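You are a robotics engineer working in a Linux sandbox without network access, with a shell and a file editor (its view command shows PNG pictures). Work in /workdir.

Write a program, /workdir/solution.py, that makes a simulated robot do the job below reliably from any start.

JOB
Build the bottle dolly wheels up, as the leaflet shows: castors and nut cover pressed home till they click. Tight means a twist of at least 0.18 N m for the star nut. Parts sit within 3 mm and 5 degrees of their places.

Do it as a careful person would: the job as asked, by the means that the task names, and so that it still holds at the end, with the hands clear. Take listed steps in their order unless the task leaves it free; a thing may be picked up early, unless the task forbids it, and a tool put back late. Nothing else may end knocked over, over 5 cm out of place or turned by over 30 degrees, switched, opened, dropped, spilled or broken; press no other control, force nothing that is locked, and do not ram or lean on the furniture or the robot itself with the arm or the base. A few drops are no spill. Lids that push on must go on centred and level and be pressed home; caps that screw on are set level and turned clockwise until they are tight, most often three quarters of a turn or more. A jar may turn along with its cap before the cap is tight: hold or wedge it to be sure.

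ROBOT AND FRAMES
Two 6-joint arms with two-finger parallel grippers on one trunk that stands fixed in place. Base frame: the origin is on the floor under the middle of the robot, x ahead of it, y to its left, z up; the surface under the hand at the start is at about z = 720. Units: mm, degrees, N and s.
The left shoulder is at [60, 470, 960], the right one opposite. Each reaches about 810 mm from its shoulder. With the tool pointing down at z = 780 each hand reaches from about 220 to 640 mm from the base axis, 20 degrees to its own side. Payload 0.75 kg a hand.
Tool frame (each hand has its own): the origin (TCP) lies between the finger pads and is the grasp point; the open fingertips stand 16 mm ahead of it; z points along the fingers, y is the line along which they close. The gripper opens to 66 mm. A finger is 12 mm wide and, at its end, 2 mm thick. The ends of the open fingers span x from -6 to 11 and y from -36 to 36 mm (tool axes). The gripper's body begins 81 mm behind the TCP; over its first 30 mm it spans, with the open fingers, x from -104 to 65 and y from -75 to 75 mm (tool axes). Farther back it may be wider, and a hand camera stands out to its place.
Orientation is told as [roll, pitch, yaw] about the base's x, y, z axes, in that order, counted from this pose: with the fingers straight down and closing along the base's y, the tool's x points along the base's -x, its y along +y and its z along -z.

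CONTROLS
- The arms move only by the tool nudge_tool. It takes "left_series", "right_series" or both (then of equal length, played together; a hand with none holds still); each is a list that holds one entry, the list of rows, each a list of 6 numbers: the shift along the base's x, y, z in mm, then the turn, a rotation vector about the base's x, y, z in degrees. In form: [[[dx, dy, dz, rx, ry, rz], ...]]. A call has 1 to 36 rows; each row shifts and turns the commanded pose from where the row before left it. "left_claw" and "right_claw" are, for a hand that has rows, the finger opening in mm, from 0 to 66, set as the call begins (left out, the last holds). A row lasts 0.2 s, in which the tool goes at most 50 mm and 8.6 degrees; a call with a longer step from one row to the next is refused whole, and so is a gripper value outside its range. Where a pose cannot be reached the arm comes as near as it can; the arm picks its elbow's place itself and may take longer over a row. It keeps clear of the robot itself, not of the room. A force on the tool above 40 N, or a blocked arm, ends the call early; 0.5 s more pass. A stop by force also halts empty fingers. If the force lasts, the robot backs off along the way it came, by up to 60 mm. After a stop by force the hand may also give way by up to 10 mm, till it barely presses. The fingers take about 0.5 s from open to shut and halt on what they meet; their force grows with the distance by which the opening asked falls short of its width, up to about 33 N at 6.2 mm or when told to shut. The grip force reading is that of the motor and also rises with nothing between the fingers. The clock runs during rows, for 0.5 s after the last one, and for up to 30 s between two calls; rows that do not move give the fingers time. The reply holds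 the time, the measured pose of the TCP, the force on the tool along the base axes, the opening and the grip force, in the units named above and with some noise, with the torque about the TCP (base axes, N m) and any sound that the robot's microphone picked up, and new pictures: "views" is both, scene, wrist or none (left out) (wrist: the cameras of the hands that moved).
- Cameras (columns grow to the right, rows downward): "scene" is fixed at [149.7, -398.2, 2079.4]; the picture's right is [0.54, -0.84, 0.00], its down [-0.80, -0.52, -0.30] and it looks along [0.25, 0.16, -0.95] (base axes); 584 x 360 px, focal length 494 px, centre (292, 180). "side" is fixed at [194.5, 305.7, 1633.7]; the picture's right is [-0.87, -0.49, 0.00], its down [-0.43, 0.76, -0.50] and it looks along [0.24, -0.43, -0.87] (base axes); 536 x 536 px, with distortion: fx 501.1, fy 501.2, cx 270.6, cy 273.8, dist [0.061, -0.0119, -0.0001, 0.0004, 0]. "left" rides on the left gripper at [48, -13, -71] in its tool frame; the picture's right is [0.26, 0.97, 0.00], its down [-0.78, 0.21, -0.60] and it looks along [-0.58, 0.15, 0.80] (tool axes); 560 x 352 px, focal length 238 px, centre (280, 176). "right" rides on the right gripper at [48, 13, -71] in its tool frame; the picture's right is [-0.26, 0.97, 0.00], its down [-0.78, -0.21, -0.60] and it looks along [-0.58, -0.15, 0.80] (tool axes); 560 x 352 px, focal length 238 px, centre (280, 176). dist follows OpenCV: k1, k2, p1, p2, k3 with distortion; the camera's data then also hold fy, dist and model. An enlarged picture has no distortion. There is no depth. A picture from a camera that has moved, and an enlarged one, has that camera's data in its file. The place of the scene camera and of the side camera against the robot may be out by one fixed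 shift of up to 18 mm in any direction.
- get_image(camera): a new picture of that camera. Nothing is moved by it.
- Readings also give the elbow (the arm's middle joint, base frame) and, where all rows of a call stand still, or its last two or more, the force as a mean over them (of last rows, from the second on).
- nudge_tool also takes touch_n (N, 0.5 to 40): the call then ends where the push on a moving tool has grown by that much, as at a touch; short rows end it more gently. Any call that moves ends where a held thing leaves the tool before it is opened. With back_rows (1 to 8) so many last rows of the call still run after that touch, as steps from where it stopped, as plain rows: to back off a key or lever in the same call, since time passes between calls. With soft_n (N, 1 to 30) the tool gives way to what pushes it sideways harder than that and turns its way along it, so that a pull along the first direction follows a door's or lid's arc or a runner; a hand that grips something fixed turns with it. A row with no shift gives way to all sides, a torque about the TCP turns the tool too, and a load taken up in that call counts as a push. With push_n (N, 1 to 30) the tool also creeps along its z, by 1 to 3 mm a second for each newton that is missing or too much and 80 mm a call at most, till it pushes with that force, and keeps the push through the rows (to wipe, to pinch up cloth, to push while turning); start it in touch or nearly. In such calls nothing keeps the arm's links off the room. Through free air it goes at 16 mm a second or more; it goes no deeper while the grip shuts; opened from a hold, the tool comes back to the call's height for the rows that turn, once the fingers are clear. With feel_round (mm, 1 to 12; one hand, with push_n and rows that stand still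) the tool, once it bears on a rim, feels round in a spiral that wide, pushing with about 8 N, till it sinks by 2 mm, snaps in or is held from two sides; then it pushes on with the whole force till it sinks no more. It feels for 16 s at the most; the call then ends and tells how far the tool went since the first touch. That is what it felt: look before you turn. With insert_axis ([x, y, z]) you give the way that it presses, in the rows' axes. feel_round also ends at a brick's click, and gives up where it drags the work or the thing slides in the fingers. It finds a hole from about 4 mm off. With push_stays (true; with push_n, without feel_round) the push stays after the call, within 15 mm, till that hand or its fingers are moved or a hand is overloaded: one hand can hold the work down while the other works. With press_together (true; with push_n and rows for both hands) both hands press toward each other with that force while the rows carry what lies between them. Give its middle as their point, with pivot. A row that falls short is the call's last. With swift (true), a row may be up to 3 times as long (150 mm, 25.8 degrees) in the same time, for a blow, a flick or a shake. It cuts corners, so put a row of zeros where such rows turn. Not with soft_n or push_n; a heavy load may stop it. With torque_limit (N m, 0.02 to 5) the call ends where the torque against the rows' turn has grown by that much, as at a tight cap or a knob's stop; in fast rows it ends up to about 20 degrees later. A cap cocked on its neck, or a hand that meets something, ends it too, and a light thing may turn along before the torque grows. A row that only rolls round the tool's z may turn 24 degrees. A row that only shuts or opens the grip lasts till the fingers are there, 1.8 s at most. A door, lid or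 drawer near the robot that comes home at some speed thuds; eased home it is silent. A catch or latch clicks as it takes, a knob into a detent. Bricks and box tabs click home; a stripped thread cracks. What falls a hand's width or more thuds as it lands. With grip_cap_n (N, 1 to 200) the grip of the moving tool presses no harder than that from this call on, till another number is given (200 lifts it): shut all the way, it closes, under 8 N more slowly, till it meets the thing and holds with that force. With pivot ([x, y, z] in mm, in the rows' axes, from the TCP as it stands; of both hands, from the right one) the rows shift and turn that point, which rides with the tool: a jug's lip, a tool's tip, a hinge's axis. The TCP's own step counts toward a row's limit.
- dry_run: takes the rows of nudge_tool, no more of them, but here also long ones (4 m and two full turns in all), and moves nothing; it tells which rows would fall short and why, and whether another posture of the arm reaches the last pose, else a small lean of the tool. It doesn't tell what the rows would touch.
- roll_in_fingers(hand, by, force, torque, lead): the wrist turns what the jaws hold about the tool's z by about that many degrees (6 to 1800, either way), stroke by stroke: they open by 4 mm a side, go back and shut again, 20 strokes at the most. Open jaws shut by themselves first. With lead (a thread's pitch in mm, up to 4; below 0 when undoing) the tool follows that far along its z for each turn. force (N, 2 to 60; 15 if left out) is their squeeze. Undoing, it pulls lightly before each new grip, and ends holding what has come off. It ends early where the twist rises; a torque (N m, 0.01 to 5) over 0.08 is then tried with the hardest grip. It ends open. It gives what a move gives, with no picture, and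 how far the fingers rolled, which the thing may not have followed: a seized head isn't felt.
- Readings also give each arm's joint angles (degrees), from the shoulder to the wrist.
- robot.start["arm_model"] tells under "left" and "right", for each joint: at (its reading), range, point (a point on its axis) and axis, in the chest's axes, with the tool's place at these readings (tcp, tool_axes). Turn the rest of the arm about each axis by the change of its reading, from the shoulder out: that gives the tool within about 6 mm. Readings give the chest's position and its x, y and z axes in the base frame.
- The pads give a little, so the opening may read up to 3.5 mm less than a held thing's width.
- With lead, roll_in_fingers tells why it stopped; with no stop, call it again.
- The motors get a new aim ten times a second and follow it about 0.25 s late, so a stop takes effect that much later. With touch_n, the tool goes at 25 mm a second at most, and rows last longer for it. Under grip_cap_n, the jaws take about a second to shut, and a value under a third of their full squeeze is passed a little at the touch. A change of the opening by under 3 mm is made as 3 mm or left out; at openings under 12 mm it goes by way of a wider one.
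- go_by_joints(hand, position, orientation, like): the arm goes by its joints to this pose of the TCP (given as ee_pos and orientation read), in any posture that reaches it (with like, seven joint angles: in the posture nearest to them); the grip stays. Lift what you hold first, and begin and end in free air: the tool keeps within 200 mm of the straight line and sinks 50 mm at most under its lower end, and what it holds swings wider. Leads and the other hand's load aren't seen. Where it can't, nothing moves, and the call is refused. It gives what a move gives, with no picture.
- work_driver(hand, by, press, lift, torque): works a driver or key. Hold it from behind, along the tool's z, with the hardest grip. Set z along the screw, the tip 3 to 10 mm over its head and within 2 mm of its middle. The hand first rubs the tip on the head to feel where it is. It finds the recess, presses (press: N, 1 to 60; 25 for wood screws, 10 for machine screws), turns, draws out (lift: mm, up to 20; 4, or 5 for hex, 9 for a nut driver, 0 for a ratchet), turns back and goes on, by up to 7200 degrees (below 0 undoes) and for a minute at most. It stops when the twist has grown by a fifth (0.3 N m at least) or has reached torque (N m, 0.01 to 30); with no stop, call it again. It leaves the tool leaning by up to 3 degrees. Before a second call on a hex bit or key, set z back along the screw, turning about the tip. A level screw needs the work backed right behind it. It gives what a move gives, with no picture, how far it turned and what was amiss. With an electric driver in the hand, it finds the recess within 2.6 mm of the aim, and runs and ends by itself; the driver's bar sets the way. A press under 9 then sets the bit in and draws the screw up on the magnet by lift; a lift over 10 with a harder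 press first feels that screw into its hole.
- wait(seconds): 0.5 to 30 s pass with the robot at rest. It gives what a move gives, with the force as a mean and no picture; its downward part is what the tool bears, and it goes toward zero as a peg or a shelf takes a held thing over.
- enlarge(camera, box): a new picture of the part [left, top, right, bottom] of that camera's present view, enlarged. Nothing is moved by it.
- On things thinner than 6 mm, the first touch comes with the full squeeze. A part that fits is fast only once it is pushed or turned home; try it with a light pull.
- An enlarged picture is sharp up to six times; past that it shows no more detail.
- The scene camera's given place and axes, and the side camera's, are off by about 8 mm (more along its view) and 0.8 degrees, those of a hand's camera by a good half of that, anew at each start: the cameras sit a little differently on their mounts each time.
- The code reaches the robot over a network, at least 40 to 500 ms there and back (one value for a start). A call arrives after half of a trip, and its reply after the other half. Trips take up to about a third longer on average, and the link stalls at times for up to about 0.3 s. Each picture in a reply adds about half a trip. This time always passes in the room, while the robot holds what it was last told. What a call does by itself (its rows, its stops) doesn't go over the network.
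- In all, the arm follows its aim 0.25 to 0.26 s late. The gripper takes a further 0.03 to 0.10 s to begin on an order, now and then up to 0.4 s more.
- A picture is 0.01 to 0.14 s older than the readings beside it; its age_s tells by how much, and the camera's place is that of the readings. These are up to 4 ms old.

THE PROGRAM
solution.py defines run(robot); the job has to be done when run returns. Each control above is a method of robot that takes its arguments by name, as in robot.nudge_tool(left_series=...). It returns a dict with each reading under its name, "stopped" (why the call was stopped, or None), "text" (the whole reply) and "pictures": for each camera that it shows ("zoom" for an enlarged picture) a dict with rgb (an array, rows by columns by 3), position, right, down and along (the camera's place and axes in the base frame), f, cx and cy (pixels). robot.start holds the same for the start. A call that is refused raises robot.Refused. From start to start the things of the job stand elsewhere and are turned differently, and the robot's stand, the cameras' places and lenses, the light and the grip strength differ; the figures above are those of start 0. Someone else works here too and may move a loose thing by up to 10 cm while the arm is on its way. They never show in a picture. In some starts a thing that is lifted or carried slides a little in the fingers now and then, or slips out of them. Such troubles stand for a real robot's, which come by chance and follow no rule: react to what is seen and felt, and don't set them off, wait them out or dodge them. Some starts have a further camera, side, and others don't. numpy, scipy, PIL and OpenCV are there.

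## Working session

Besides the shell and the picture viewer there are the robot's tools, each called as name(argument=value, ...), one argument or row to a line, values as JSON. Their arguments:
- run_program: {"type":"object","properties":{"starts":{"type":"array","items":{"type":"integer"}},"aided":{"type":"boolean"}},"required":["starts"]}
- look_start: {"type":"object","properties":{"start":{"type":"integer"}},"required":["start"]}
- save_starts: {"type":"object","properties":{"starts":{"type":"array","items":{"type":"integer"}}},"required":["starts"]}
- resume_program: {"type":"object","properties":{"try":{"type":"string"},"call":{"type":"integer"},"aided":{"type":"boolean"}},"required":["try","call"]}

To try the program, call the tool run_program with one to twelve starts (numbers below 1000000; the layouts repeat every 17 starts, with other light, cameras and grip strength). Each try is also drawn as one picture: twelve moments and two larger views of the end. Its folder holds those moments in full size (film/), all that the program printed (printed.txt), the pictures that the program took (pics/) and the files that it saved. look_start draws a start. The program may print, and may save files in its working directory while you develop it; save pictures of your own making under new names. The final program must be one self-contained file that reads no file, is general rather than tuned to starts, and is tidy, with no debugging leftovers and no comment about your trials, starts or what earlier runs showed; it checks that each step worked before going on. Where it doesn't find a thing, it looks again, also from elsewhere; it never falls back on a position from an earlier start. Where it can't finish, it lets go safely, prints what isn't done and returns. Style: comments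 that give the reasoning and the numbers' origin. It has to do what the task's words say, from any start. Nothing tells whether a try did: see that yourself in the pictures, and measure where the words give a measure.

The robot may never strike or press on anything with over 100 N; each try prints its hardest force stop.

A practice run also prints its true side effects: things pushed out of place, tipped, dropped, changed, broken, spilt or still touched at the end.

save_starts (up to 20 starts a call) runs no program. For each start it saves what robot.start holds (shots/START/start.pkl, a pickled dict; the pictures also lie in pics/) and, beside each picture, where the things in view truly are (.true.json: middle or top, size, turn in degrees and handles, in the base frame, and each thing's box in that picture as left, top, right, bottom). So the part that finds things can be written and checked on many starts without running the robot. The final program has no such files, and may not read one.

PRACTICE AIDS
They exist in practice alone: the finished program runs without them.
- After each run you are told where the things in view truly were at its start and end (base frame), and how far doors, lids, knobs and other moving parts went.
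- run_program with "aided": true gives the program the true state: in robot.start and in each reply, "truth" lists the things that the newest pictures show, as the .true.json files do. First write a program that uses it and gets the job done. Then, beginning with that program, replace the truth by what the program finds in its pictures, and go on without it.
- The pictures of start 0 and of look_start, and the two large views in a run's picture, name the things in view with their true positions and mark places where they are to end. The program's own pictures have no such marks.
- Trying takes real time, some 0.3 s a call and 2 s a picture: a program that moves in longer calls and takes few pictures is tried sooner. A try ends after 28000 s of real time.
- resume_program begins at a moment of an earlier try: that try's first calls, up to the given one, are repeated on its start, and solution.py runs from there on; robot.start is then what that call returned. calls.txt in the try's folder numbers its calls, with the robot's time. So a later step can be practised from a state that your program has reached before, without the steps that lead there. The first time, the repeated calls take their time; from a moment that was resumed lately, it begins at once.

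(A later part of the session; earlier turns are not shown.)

```bash
cd /workdir && wc -l src/*.py dev/hooks.py && cat src/a_geom.py src/b_shape.py src/c_parts.py
```

```text
   122 src/a_geom.py
   141 src/b_shape.py
   137 src/c_parts.py
   266 src/d_vision.py
   268 src/e_hand.py
   106 src/f_bench.py
   202 src/g_look.py
   117 src/h_calibrate.py
   221 src/i_handle.py
   211 src/j_dolly.py
   282 src/k_job.py
   140 dev/hooks.py
  2213 total
import copy
import functools
import itertools
import re

import cv2
import numpy as np
from scipy.optimize import least_squares
from scipy.spatial import ConvexHull, cKDTree
from scipy.spatial.transform import Rotation

# ---------------------------------------------------------------------------------------------
# Geometry. Poses are 4 x 4 matrices, lengths mm, angles degrees.
# ---------------------------------------------------------------------------------------------

UP = np.array([0.0, 0.0, 1.0])
DOWN_AXES = np.diag([-1.0, 1.0, -1.0])  # the tool's axes at orientation [0, 0, 0]


def unit(v):
    v = np.asarray(v, float)
    return v / np.maximum(np.linalg.norm(v, axis=-1, keepdims=True), 1e-12)


def rot(vector):
    return Rotation.from_rotvec(np.asarray(vector, float), degrees=True).as_matrix()


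def rotvec(matrix):
    return Rotation.from_matrix(matrix).as_rotvec(degrees=True)


def about(axis, angle):
    """Rotation about the x, y or z axis (0, 1, 2); the angle may be an array."""
    angle = np.radians(np.asarray(angle, float))
    i, j = (axis + 1) % 3, (axis + 2) % 3
    m = np.zeros(angle.shape + (3, 3))
    m[..., axis, axis] = 1
    m[..., i, i] = m[..., j, j] = np.cos(angle)
    m[..., j, i] = np.sin(angle)
    m[..., i, j] = -np.sin(angle)
    return m


def rx(angle):
    return about(0, angle)


def ry(angle):
    return about(1, angle)


def rz(angle):
    return about(2, angle)


def pose(position=(0, 0, 0), axes=None):
    position = np.asarray(position, float)
    axes = np.eye(3) if axes is None else np.asarray(axes)
    t = np.zeros(np.broadcast_shapes(position.shape[:-1], axes.shape[:-2]) + (4, 4))
    t[..., :3, :3], t[..., :3, 3], t[..., 3, 3] = axes, position, 1
    return t


def inv(t):
    back = np.swapaxes(t[..., :3, :3], -1, -2)
    return pose(-(back @ t[..., :3, 3:])[..., 0], back)


def place(t, points):
    return np.asarray(points, float) @ t[:3, :3].T + t[:3, 3]


def shifted(t, shift):
    return pose(shift) @ t


def turned(t, vector, centre):
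    """The pose t, turned by a rotation vector about a point."""
    return pose(centre, rot(vector)) @ pose(-np.asarray(centre, float)) @ t


def heading(v):
    return np.degrees(np.arctan2(v[..., 1], v[..., 0]))


def wrap(angle, period=360.0):
    return (angle + period / 2) % period - period / 2


def angle_between(a, b):
    return np.degrees(np.arccos(np.clip(np.sum(unit(a) * unit(b), -1), -1, 1)))


def swing(a, b):
    """The smallest rotation vector that takes direction a to direction b."""
    return unit(np.cross(a, b)) * angle_between(a, b)


def nearest_turn(where, like, repeats):
    """A pose turned about its own z, by whole steps of so many to a turn (0: by any amount), to
    come nearest to another."""
    turn = heading((where[:3, :3].T @ like[:3, :3])[:, 0])
    return where @ pose(axes=rz(turn - wrap(turn, 360 / repeats) if repeats else turn))


def circle(radius, centre=(0, 0), start=0.0, end=360.0, step=10.0):
    a = np.radians(np.linspace(start, end, int(np.ceil(abs(end - start) / step)) + 1))
    return np.stack([np.cos(a), np.sin(a)], 1) * radius + centre


def prism(outline, low, high):
    return np.vstack([np.c_[outline, np.full(len(outline), float(z))] for z in (low, high)])


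def lathe(profile, centre=(0, 0), step=10.0):
    """Corners of a body of revolution about z from its (radius, height) pairs."""
    return np.vstack([prism(circle(r, centre, step=step)[:-1], z, z) for r, z in profile])


def box(x, y, z):
    return np.array(list(itertools.product(x, y, z)), float)


# ---------------------------------------------------------------------------------------------
# Shapes: unions of convex solids, with samples along the edges that a picture can show.
# ---------------------------------------------------------------------------------------------

PAINTS = ('yellow', 'blue', 'brown', 'wood', 'dark', 'tyre', 'grey')


class Shape:
    """A part's model. Each solid is (corners, colour); each hole is the (centre, radius, normal)
    of a round rim in one of its faces, or up to 2 mm under it."""

    def __init__(self, solids, holes=(), spacing=1.5, crispness=1.0):
        self.crispness = crispness  # how much better than most shapes' its edges show
        self.corners, self.planes, self.colours, self._sketches = [], [], [], {}
        edges, skin = [], []
        for corners, colour in solids:
            hull = ConvexHull(np.unique(np.round(corners, 6), axis=0))
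            self.corners.append(hull.points[hull.vertices])
            self.planes.append(np.unique(np.round(hull.equations, 5), axis=0))
            self.colours.append(colour)
            edges += self._hull_edges(hull)
            skin.append(self._hull_skin(hull, 2 * spacing))
        for centre, radius, normal in holes:
            normal = np.array(normal, float)
            axes = rot(swing(UP, normal)) if normal[2] > -0.99 else rx(180)
            rim = np.c_[circle(radius), np.zeros(37)] @ axes.T + centre
            edges += [(a, b, normal, normal, True) for a, b in zip(rim, rim[1:])]
        self._sample_edges(edges, spacing)
        self.skin, self.skin_normals = (np.vstack(c) for c in zip(*skin))
        self.skin_colours = np.repeat(self.colours, [len(s[0]) for s in skin])
        outer = self.depth(self.skin + 0.2 * self.skin_normals) < 0
        self.skin, self.skin_normals = self.skin[outer], self.skin_normals[outer]
        self.skin_colours = self.skin_colours[outer]
        every = np.vstack(self.corners)
        self.hull = every[ConvexHull(every).vertices]
        self.centre = (every.min(0) + every.max(0)) / 2
        self.radius = np.linalg.norm(every - self.centre, axis=1).max()

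    @staticmethod
    def _hull_edges(hull):
        """Edges as (end, end, normal, normal, sharp). A soft edge shows only as an outline."""
        found = []
        for face, others in enumerate(hull.neighbors):
            for opposite, other in enumerate(others):
                n1, n2 = hull.equations[face, :3], hull.equations[other, :3]
                if other > face and n1 @ n2 < 0.9999:
                    a, b = hull.points[np.delete(hull.simplices[face], opposite)]
                    found.append((a, b, n1, n2, n1 @ n2 < 0.8))
        return found

    @staticmethod
    def _hull_skin(hull, spacing):
        """Points spread evenly over the surface, with their normals."""
        a, b, c = np.moveaxis(hull.points[hull.simplices], 1, 0)
        area = np.cumsum(np.linalg.norm(np.cross(b - a, c - a), axis=1) / 2)
        k = np.arange(int(area[-1] / spacing ** 2) + 1) + 0.5
        face = np.searchsorted(area, k / len(k) * area[-1])
        u, v = np.sqrt(k * 0.7548776662 % 1)[:, None], (k * 0.5698402910 % 1)[:, None]
        return a[face] * (1 - u) + (b[face] * (1 - v) + c[face] * v) * u, hull.equations[face, :3]

    def _sample_edges(self, edges, spacing):
        a, b, n1, n2, sharp = (np.array(c) for c in zip(*edges))
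        length = np.linalg.norm(b - a, axis=1)
        count = np.maximum(1, np.round(length / spacing).astype(int))
        e = np.repeat(np.arange(len(a)), count)
        part = np.concatenate([(np.arange(n) + 0.5) / n for n in count])[:, None]
        points = a[e] + (b - a)[e] * part
        # Drop what is buried, and seams where two solids are flush: there, material fills half
        # of a small ring round the edge.
        across = np.cross(unit(b - a), n1)[e]
        ring = circle(0.3, start=15, end=345, step=30)
        rim = (n1 == n2).all(1)[e]
        surface = points + n1[e] * (rim * np.clip(self.depth(points), 0, 2))[:, None]
        filled = sum(self.depth(surface + u * n1[e] + v * across) > 0 for u, v in ring)
        keep = (filled < len(ring)) & ~(sharp[e] & (filled == len(ring) // 2) & ~rim)
        e = e[keep]
        self.points, self.surface, self.tangents = points[keep], surface[keep], unit(b - a)[e]
        self.normals, self.sharp = np.stack([n1[e], n2[e]]), sharp[e]
        self.lengths = (length / count)[e]

    def depth(self, points, least=-4.0):
        """How far each point lies inside the shape; below 0, down to least, about how far outside."""
        depth = np.full(len(points), least)
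        for corners, planes in zip(self.corners, self.planes):
            near = np.maximum(corners.min(0) - points, points - corners.max(0)).max(1) < -least
            depth[near] = np.maximum(depth[near], -(points[near] @ planes[:, :3].T + planes[:, 3]).max(1))
        return depth

    def distance(self, points, limit):
        """About how far outside the nearest of the points is, if that is less than limit."""
        points = points[np.linalg.norm(points - self.centre, axis=1) < self.radius + max(limit, 0)]
        for corners, planes in zip(self.corners, self.planes) if len(points) else ():
            near = points[np.maximum(corners.min(0) - points, points - corners.max(0)).max(1) < limit]
            limit = (near @ planes[:, :3].T + planes[:, 3]).max(1).min(initial=limit)
        return limit

    def hides(self, eye, points, swell=-0.15):
        """Whether the shape, grown by swell, lies between the eye and each point."""
        hidden = np.zeros(len(points), bool)
        rays = eye - points
        for corners, planes in zip(self.corners, self.planes):
            middle = corners.mean(0)
            size = np.linalg.norm(corners - middle, axis=1).max() + max(swell, 0)
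            off = np.linalg.norm(np.cross(middle - points, unit(rays)), axis=1)
            near = np.flatnonzero(~hidden & (off < size))
            height = points[near] @ planes[:, :3].T + planes[:, 3] - swell
            slope = rays[near] @ planes[:, :3].T
            cut = -height / np.where(np.abs(slope) < 1e-9, 1e-9, slope)
            enters = np.where(slope < -1e-9, cut, 0).max(1, initial=0)
            leaves = np.where(slope >= -1e-9, cut, 1).min(1, initial=1)
            hidden[near] = enters < leaves
        return hidden

    def visible_edges(self, eye):
        front = np.sum(self.normals * unit(eye - self.points), 2) > 0.02
        seen = np.flatnonzero(np.where(self.sharp, front.any(0), front[0] != front[1]))
        return seen[~self.hides(eye, self.surface[seen])]

    def visible_skin(self, eye):
        seen = np.flatnonzero(np.sum(self.skin_normals * unit(eye - self.skin), 1) > 0.25)
        return seen[~self.hides(eye, self.skin[seen])]

    def sketch(self, eye):
        """A few edge and skin samples that show from about this direction, with the skin samples'
        paints and weights. They are kept, since a search asks for the same directions again."""
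        key = tuple(np.round(unit(eye - self.centre) * 6).astype(int))
        if key not in self._sketches:
            eye = self.centre + unit(key) * np.linalg.norm(eye - self.centre)
            edges, skin = self.visible_edges(eye), self.visible_skin(eye)
            groups = [skin[self.skin_colours[skin] == paint] for paint in PAINTS]
            groups = [thinned(g, min(24, int(2 * len(g) ** 0.5))) for g in groups]
            paints = np.repeat(np.arange(len(PAINTS)), [len(g) for g in groups])
            self._sketches[key] = (thinned(edges, 90), np.concatenate(groups), paints,
                                   np.full(len(paints), 1 / max(len(paints), 1)))
        return self._sketches[key]


def thinned(items, count):
    return items[np.linspace(0, len(items) - 1, min(count, len(items))).astype(int)]


# ---------------------------------------------------------------------------------------------
# The parts, with dimensions measured from close pictures. Each has its origin at the bottom, on
# its axis, and z up as it sits in the finished dolly.
# ---------------------------------------------------------------------------------------------

TABLE = 720.0  # as the task gives it; the calibration measures heights from here
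TRAY_FLOOR = 4.0
ARM_RADIUS, SOCKET_X, DOLLY_RADIUS = 88.4, 49.0, 152.4
DECK = 27.0  # the height of the hub's boss and of the mounted arms
STEM, AXLE = 18.0, np.array([10.0, 0.0, 52.0])  # of a castor


def hub_solids():
    rim, half_slot = 62.0, 15.7
    solids = [lathe([(rim, 0), (rim, 5.2)], step=6), lathe([(16.9, 5.2), (16.9, 26.8)]),
              lathe([(6.5, 26.8), (6.5, 49.4), (5.6, 51)], step=15)]
    corner = np.degrees(np.arcsin(half_slot / rim))
    wedge = np.vstack([circle(rim, start=corner, end=72 - corner, step=6),
                       circle(half_slot / np.sin(np.radians(36)), start=36, end=36)])
    for k in range(5):
        solids += [prism(wedge, 5.2, 26.6) @ rz(72 * k).T,
                   lathe([(3.95, 5.2), (3.95, 23.3), (3.3, 24.6)], (42.2, 0), step=20) @ rz(72 * k).T]
    return [(s, 'grey') for s in solids], []


def arm_solids():
    outline = np.vstack([circle(15.3, (SOCKET_X, 0), -90, 90), [(-64.4, 15.3), (-64.4, -15.3)]])
    return ([(prism(outline, 5.2, DECK), 'blue'), (lathe([(15.3, 0), (15.3, 5.2)], (SOCKET_X, 0)), 'blue')],
            [((-46.2, 0, DECK), 4.5, UP), ((SOCKET_X, 0, DECK - 1.4), 5.6, UP)])


def plate_solids():
    return ([(lathe([(52, 0), (52, 4)], step=6), 'grey'), (lathe([(18.7, 4), (18.7, 15)]), 'grey')],
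            [((0, 0, 15), 7.2, UP)])


def nut_solids():
    point = np.array([(0, 0), (14.9, 8.6), (22.3, 2), (22.3, -2), (14.9, -8.6)])
    solids = [lathe([(23, 0), (23, 2)]), lathe([(6.5, 14.5), (6.5, 21)], step=15)]
    solids += [prism(point, 2, 14.5) @ rz(60 * k).T for k in range(6)]
    return [(s, 'dark') for s in solids], []


def cover_solids():
    return [(lathe([(14, 0), (14, 8.8), (13.8, 9.5), (13.2, 10)]), 'yellow')], []


def castor_solids():
    """The wheel trails towards +x and its axle lies along y."""
    axle = AXLE[::2]
    ear = np.vstack([circle(10.5, (7.8, 49.3), 0, 180, 15), [(-12, 25), (13.6, 25)]])
    tread = [(16.9 + 3.1 * np.cos(a), side * (6 + 3.1 * np.sin(a)))
             for a in np.radians([0, 22, 45, 68, 90]) for side in (1, -1)]
    sideways = [(prism(ear, 11.1, 13.8), 'dark'), (prism(ear, -11.1, -13.8), 'dark'),
                (lathe(tread, axle), 'tyre'), (lathe([(13.5, -9.5), (13.5, 9.5)], axle), 'yellow'),
                (lathe([(3, -14.8), (3, 14.8)], axle, 30), 'steel')]
    solids = [(corners @ rx(90).T, paint) for corners, paint in sideways]
    return solids + [(lathe([(4.3, 0), (5.5, 1.5), (5.5, STEM)], step=20), 'steel'),
                     (lathe([(13, STEM), (13, 23.6)], step=15), 'steel'),
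                     (box((-12, 13.6), (-11.1, 11.1), (25, 27.7)), 'dark')], []


def tray_solids():
    solids = [box((-155.5, 155.5), (-103.5, 103.5), (0, TRAY_FLOOR))]
    for side in (1, -1):
        solids += [box((side * 155.5, side * 153.5), (-103.5, 103.5), (TRAY_FLOOR, 11)),
                   box((-153.5, 153.5), (side * 103.5, side * 101.5), (TRAY_FLOOR, 11))]
    return [(s, 'brown') for s in solids], []


def rack_solids():
    """The tray that also holds the block with the castors' holes."""
    holes = [(34.7, -62), (34.7, 0), (34.7, 62), (106.5, -31), (106.5, 31)]
    return (tray_solids()[0] + [(box((9.4, 134.4), (-97.3, 97.3), (TRAY_FLOOR, 24)), 'wood')],
            [((x, y, 24), 6, UP) for x, y in holes])


class Kind:
    """A kind of thing: its model, how often it repeats in a turn about z (0: it is round), and
    its usual and its rare stances, each as groups of (turns, height of what it stands on)."""

    def __init__(self, name, model, spacing, repeats, usual, rare=(), crispness=1.0):
        self.name, self.model, self.repeats = name, model, repeats
        self.shape = Shape(*model, spacing, crispness)
        self.usual, self.rare = ([pose([0, 0, TABLE + floor - (self.shape.hull @ r[2]).min()], r)
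                                  for turns, floor in groups for r in turns] for groups in (usual, rare))

    def nearest_twin(self, where, like):
        """Of the poses that look the same as this one, the one nearest to another."""
        return nearest_turn(where, like, self.repeats)


def yawed(step, leans=(np.eye(3),), span=360):
    return [rz(a) @ lean for a in np.arange(0, span, step) for lean in leans]


LEVEL = [np.eye(3)]
LYING = yawed(15, [ry(tilt) @ rz(roll) for tilt in (70, 90, 110) for roll in range(0, 360, 30)])
HUB = Kind('hub', hub_solids(), 1.5, 5, [(yawed(8, span=72), 0)])
# A loose arm slopes by nearly 3 degrees, since its round end stands on the socket's boss.
ARM = Kind('arm', arm_solids(), 1.5, 1, [(yawed(6, [ry(-2.6)]), 3)],
           [(yawed(6, [rx(90), rx(-90), rx(180)]), 2), (yawed(6), 20), (yawed(6, [ry(12), ry(-14)]), 0)], 1.15)
PLATE = Kind('clamp plate', plate_solids(), 1.5, 0, [(LEVEL, 4)], [(LEVEL, 26), (yawed(30, [rx(12)]), 2)])
NUT = Kind('star nut', nut_solids(), 1.0, 6, [(yawed(12, span=60), 4)],
           [(yawed(12, span=60), 28), (yawed(30, [rx(158), rx(90)]), 2)])
COVER = Kind('nut cover', cover_solids(), 1.0, 0, [(LEVEL, 4)], [(LEVEL, 28), (yawed(20, [rx(90)], 180), 2)])
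CASTOR = Kind('castor', castor_solids(), 1.0, 1, [(yawed(15), 6), (LYING, 2)], [(LYING, 24)], 1.12)
TRAY = Kind('arm tray', tray_solids(), 4.0, 2, [(yawed(4, span=180), 0)])
RACK = Kind('castor tray', rack_solids(), 4.0, 1, [(yawed(4), 0)], crispness=0.9)


def assembly(members):
    """The kind of thing that (kind, pose) pairs make together."""
    solids = [(place(at, corners), paint) for kind, at in members for corners, paint in kind.model[0]]
    holes = [(place(at, centre), radius, at[:3, :3] @ normal)
             for kind, at in members for centre, radius, normal in kind.model[1]]
    return Kind('dolly', (solids, holes), 2.0, 1, [(yawed(3), 0)])


# The gripper in its tool frame, from the task's figures and from pictures of it. A finger is a
# wedge whose inner face, at y = 0, leans outward behind the pad.
FINGER_CORNERS = np.vstack([box((-6, 6), (0, 2), (16,)), box((-11, 12), (0, 9), (-2,)),
                            box((-22, 25), (3, 24), (-40,)), box((-28, 33), (4, 27), (-52, -66)),
                            box((-24, 28), (4, 27), (-80,))])
FINGERS = [Shape([(FINGER_CORNERS * [1, side, 1], 'dark')], spacing=2.5) for side in (1, -1)]
PALM = Shape([(box((-37, 37), (-79, 79), (-108, -78)), 'dark'),    # the fingers' rail
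              (box((-40, 40), (-32, 32), (-235, -108)), 'dark'),   # the wrist
              (box((-113, -40), (-29, 29), (-153, -106)), 'dark'),  # the bracket behind
              (box((37, 69), (-26, 26), (-97, -70)), 'dark')],     # the camera
             spacing=6.0)
FOREARM = Shape([(box((-40, 40), (-40, 40), (-330, 30)), 'dark')], spacing=10.0)
# The deck that the arms stand on reaches out over the table's edge.
ROBOT_DECK = Shape([(box((-260, 188), (-610, 610), (780, 836)), 'dark')], spacing=60.0)
# The leaflet is an A3 card that leans back by 27 degrees; this wall, leaning by 20, stands for it.
WALL = Shape([(box((0, 200), (-330, 330), (-100, 330)) @ ry(20).T, 'white')], spacing=60.0)
```

```bash
cd /workdir && cat src/d_vision.py
```

```text
# ---------------------------------------------------------------------------------------------
# Vision: parts are found by matching their models' edges and colours to a picture.
# ---------------------------------------------------------------------------------------------

def ramp(value, low, high):
    return np.clip((value - low) / (high - low), 0, 1)


def camera_pose(data):
    u, _, v = np.linalg.svd(np.array([data['right'], data['down'], data['along']]).T)
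    return pose(data['position'], u @ v)


def sample(image, pixels):
    pixels = pixels.astype(np.float32)
    return cv2.remap(image, pixels[..., 0], pixels[..., 1], cv2.INTER_LINEAR,
                     borderMode=cv2.BORDER_REPLICATE)


class View:
    """A camera's lens and pose, and the (shape, pose) pairs that may be in the way of what is
    looked for."""

    def __init__(self, data, camera, blockers=()):
        self.pose, self.blockers = camera, list(blockers)
        self.f, self.centre = data['f'], np.array([data['cx'], data['cy']]) - 0.5
        self.size = np.array(data['rgb'].shape[1::-1])

    def project(self, points):
        v = (points - self.pose[:3, 3]) @ self.pose[:3, :3]
        return v[..., :2] / np.maximum(v[..., 2:], 1e-3) * self.f + self.centre

    def shows(self, points):
        """Which of the points are in the frame and not hidden."""
        pixels = self.project(points)
        free = ((pixels > 3) & (pixels < self.size - 4)).all(1)
        for shape, where in self.blockers:
            back = inv(where)
            free[free] = ~shape.hides(place(back, self.pose[:3, 3]), place(back, points[free]), 0.8)
        return free

    def scale(self, point):
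        """Pixels per mm at a point."""
        return self.f / max((point - self.pose[:3, 3]) @ self.pose[:3, 2], 1)


class Picture(View):
    """A view with its undistorted image. The data's white is the colour in which this camera
    sees the grey hub, once that is known."""

    def __init__(self, data, camera, blockers=()):
        super().__init__(data, camera, blockers)
        self.rgb, self.white = data['rgb'], data.get('white')
        # On a log scale an edge is as strong in shade as in sunlight.
        self.log = cv2.GaussianBlur(np.log(self.rgb.astype(np.float32) + 25), (0, 0), 0.8)

    def smooth(self):
        return cv2.GaussianBlur(self.rgb.astype(np.float32) + 8, (0, 0), 0.8)

    def colours(self):
        """For each paint, how well each pixel suits it. Against the hub's grey, the warmth is about
        -0.35 for blue, 0.07 for the wood, 0.24 for the trays and 0.55 for yellow."""
        white, cast = (135, 0.15) if self.white is None else (self.white, 0)
        r, g, b = np.moveaxis(self.smooth / np.float32(white), 2, 0)
        warmth, gold, light = (r - b) / (r + b), (g - b) / (g + b), (r + g + b) / 3
        neutral = ramp(np.abs(warmth - 0.01) - cast, 0.15, 0.07)
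        glare = 0.12 * ramp(self.smooth[..., 0], 225, 255)
        return {'yellow': ramp(gold + glare, 0.18, 0.28) * ramp(r, 0.45, 0.7),
                'blue': ramp(warmth, -0.06, -0.16),
                'brown': ramp(warmth, 0.12, 0.18) * ramp(gold, 0.27, 0.21),
                'wood': ramp(warmth, 0.0, 0.04) * ramp(warmth, 0.18, 0.12) * ramp(light, 0.3, 0.5),
                'dark': ramp(light, 0.9, 0.62) * ramp(np.abs(warmth), 0.22, 0.13),
                'tyre': neutral * ramp(light, 0.3, 0.5) * ramp(light, 1.5, 1.2),
                'grey': neutral * ramp(light, 0.4, 0.65)}

    def skin_pixels(self, shape, where):
        """The skin samples that show, and where."""
        index = shape.visible_skin(place(inv(where), self.pose[:3, 3]))
        index = index[self.shows(place(where, shape.skin[index]))]
        return index, self.project(place(where, shape.skin[index]))

    def tint(self, shape, where):
        return np.median(sample(self.smooth, self.skin_pixels(shape, where)[1][None])[0], 0)

    def behind(self, blockers):
        """The same picture, knowing of more things in the way."""
        picture = copy.copy(self)
        picture.colours, picture.blockers = self.colours, self.blockers + list(blockers)
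        return picture


def offset(a, b, centre):
    """Shift and turn, about the body's point centre, that take pose b to pose a."""
    return np.r_[place(a, centre) - place(b, centre), rotvec(a[:3, :3] @ b[:3, :3].T)]


def moved(t, step, centre):
    return shifted(turned(t, step[3:], place(t, centre)), step[:3])


class Sighting:
    """A fitted pose. edges and colour are the shares of the visible edges and surface that the
    picture bears out, and weakest is that share among the edges of the worst direction. seen is the
    share of the edges that were in view, and information is the inverse covariance of the pose
    that the picture alone gives."""

    def __init__(self, where, edges=0.0, weakest=0.0, colour=0.0, seen=0.0, information=None):
        self.pose, self.edges, self.weakest, self.colour, self.seen = where, edges, weakest, colour, seen
        self.information = information

    @property
    def score(self):
        return (2 * self.edges + self.colour) / 3


def edge_evidence(picture, shape, where, reach):
    """Searches across each visible model edge for steps in brightness. Returns the places of
    the steps (pixels), their strengths (0 to 1), how a change of pose moves each edge, each
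    sample's length and direction in the picture, and the share of the edges in view."""
    index = shape.visible_edges(place(inv(where), picture.pose[:3, 3]))
    free = picture.shows(place(where, shape.points[index]))
    seen = shape.lengths[index][free].sum() / max(shape.lengths[index].sum(), 1e-9)
    index = index[free]
    if len(index) < 12:
        return None
    points = place(where, shape.points[index])
    pixels = picture.project(points)
    along = (picture.project(points + 0.1 * shape.tangents[index] @ where[:3, :3].T) - pixels) * 10
    lengths, along = np.linalg.norm(along, axis=1) * shape.lengths[index], unit(along)
    across = along[:, ::-1] * [1, -1]
    steps = np.arange(-reach - 2, reach + 3)
    line = pixels[:, None] + steps[:, None] * across[:, None]
    profile = sum(sample(picture.log, line + k * along[:, None]) for k in (-1.5, 0, 1.5)) / 3
    slope = np.linalg.norm(profile[:, 2:] - profile[:, :-2], axis=2) / 2
    a, b, c = slope[:, :-2], slope[:, 1:-1], slope[:, 2:]
    peak = (b > a) & (b >= c)
    places = steps[2:-2] + peak * 0.5 * (a - c) / np.minimum(a - 2 * b + c, -1e-9)
    strengths = peak * b ** 2 / (b ** 2 + 0.03 ** 2)  # 0.03 a pixel is well over the grain
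    v = place(inv(picture.pose), points)
    pull = np.c_[across, -np.sum(across * v[:, :2], 1) / v[:, 2]] * picture.f / v[:, 2:]
    pull = pull @ picture.pose[:3, :3].T
    jacobian = np.c_[pull, np.radians(np.cross(points - place(where, shape.centre), pull))]
    return places, strengths, jacobian, lengths, heading(along), seen


def colour_match(picture, shape, where):
    index, pixels = picture.skin_pixels(shape, where)
    shares, weights = [0.0], [1e-3]
    for paint, suits in picture.colours.items():
        own = pixels[shape.skin_colours[index] == paint]
        if len(own):
            shares.append(sample(suits, own[None]).mean())
            weights.append(len(own) ** 0.5)  # small patches tell as much as they can
    return np.average(shares, weights=weights)


def fit(picture, shape, where, spread, prior=None, capture=4.0):
    """Fits a pose to the picture's edges, from at most about capture mm off. The edges pull
    first from afar and then from ever nearer. spread is the doubt about the prior pose: six
    standard deviations along and about the base's axes, or a covariance."""
    prior = where if prior is None else prior
    spread = np.asarray(spread, float)
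    stiffness = np.diag(spread ** -2) if spread.ndim == 1 else np.linalg.inv(spread)
    skin = place(where, shape.skin)
    middle = skin[np.linalg.norm(picture.project(skin) - picture.size / 2, axis=1).argmin()]
    widest = np.clip(capture * picture.scale(middle) / 1.5, 1.5, 14)
    for width in np.geomspace(widest, 1.0, 2 + int(np.log(widest) / np.log(1.7))):
        evidence = edge_evidence(picture, shape, where, int(2.5 * width + 2))
        if evidence is None:
            return Sighting(where)
        places, strengths, jacobian, lengths, directions, seen = evidence
        pull_back, step = stiffness @ offset(prior, where, shape.centre), np.zeros(6)
        for _ in range(6):
            votes = strengths * np.exp(-0.5 * ((places - (jacobian @ step)[:, None]) / width) ** 2)
            total = votes.sum(1)
            # Errors along an edge go together: count one measurement for every 20 pixels.
            weights = total / (total + 0.3) * lengths / 20 / (0.7 * width) ** 2
            information = jacobian.T @ (jacobian * weights[:, None])
            targets = np.sum(votes * places, 1) / (total + 1e-9)
            step = np.linalg.solve(information + stiffness, jacobian.T @ (weights * targets) + pull_back)
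        where = moved(where, step, shape.centre)
    support = (strengths * np.exp(-0.5 * ((places - (jacobian @ step)[:, None]) / 1.2) ** 2)).max(1)
    support /= shape.crispness
    bins = lengths * (np.cos(np.radians(directions - np.arange(0, 180, 30)[:, None])) ** 4 + 0.02)
    return Sighting(where, np.average(support, weights=lengths), np.min(bins @ support / bins.sum(1)),
                    colour_match(picture, shape, where), seen, information)


def plan_features(picture, centre, height, half, grain):
    """The picture as seen on a level plane at this height, in cells of grain mm: eight layers
    for edges by their direction, then one for each paint."""
    ticks = np.arange(-half, half + 1) * grain
    grid = np.stack([*np.meshgrid(ticks + centre[0], ticks + centre[1], indexing='ij'),
                     np.full((len(ticks),) * 2, height)], -1)
    pixels = picture.project(grid)
    blur = max(0.3, 0.4 * grain * picture.scale(np.r_[centre[:2], height]))
    plan = sample(cv2.GaussianBlur(picture.log, (0, 0), blur), pixels)
    gx, gy = cv2.Sobel(plan, -1, 0, 1) / 8, cv2.Sobel(plan, -1, 1, 0) / 8
    energy = np.sum(gx * gx + gy * gy, 2) + 0.04 ** 2
    c, s = np.sum(gx * gx - gy * gy, 2) / energy, np.sum(2 * gx * gy, 2) / energy
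    edges = [np.maximum(c * np.cos(a) + s * np.sin(a), 0) ** 2 for a in np.arange(8) * np.pi / 4]
    edges = np.array([cv2.GaussianBlur(cv2.dilate(e.astype(np.float32), None), (0, 0), 0.8) for e in edges])
    paints = [sample(cv2.GaussianBlur(p, (0, 0), blur), pixels) for p in picture.colours.values()]
    # Print and clutter have edges in all directions, so only the excess in one direction counts.
    layers = np.concatenate([1.5 * (edges - 0.7 * edges.mean(0)), paints]).astype(np.float32)
    coarse = grid[::4, ::4]
    free = picture.shows(coarse.reshape(-1, 3)).reshape(coarse.shape[:2])
    hidden = ~np.kron(free, np.ones((4, 4), bool))[:len(ticks), :len(ticks)]
    layers[:8, hidden], layers[8:, hidden] = 0.15, 0.3
    return layers


def template(picture, shape, where, height, grain):
    """The layers, cells (from the shape's centre) and weights at which plan_features should be
    high when the shape has this pose."""
    eye, middle = picture.pose[:3, 3], place(where, shape.centre)
    edges, skin, paints, weights = shape.sketch(place(inv(where), eye))

    def on_plane(points):
        points = place(where, points)
        return (eye + (points - eye) * (height - eye[2]) / (points[:, 2:] - eye[2]) - middle)[:, :2]

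    spots = on_plane(shape.points[edges])
    ways = heading(on_plane(shape.points[edges] + 0.1 * shape.tangents[edges]) - spots) + 90
    layers = np.r_[np.round(ways / 22.5) % 8, 8 + paints].astype(int)
    cells = np.round(np.vstack([spots, on_plane(shape.skin[skin])]) / grain).astype(int)
    return layers, cells, np.r_[np.full(len(edges), 0.6 / len(edges)), 0.4 * weights].astype(np.float32)


def sweep(picture, shape, stances, centre, reach, count):
    """Tries each stance (a pose, of which the turn and height count) at every place within
    reach of centre, and returns the count best as (score, pose)."""
    grain = np.clip(shape.radius / 22, 1.0, 2.5)
    height = np.mean([place(s, shape.centre)[2] for s in stances])
    # One template serves for a tile so small that the view's direction changes by 10 degrees.
    distance = np.linalg.norm(picture.pose[:3, 3] - [*centre[:2], height])
    tiles = int(np.ceil(reach / (0.18 * distance)))
    span = int(np.ceil(reach / tiles / grain / 2)) * 2
    rim = int(2.2 * shape.radius / grain)
    half = span + rim
    i, j = (a.ravel() for a in np.meshgrid(*[np.arange(-span, span + 1, 2 if reach > 15 else 1)] * 2))
    found = []
    for tile in itertools.product((np.arange(tiles) * 2 + 1 - tiles) * reach / tiles, repeat=2):
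        middle = np.r_[np.asarray(centre[:2]) + tile, height]
        corners = middle + box((-span * grain, 0, span * grain), (-span * grain, 0, span * grain), (0,))
        if not picture.shows(corners).any():
            continue
        layers, side = plan_features(picture, middle, height, half, grain).ravel(), 2 * half + 1
        best, which, poses = np.full(len(i), -1.0), np.zeros(len(i), int), []
        for k, stance in enumerate(stances):
            poses.append(shifted(stance, [*(middle - place(stance, shape.centre))[:2], 0]))
            kinds, cells, weights = template(picture, shape, poses[-1], height, grain)
            cells = np.clip(cells, -rim, rim) + half
            scores = layers[(i * side + j)[:, None] + ((kinds * side + cells[:, 0]) * side + cells[:, 1])] @ weights
            top = scores.argmax()
            found.append((scores[top], shifted(poses[k], [i[top] * grain, j[top] * grain, 0])))
            which[scores > best], best = k, np.maximum(best, scores)
        for _ in range(count):
            top = best.argmax()
            found.append((best[top], shifted(poses[which[top]], [i[top] * grain, j[top] * grain, 0])))
            best[np.hypot(i - i[top], j - j[top]) * grain < 14] = -1
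    return sorted(found, key=lambda f: -f[0])
```

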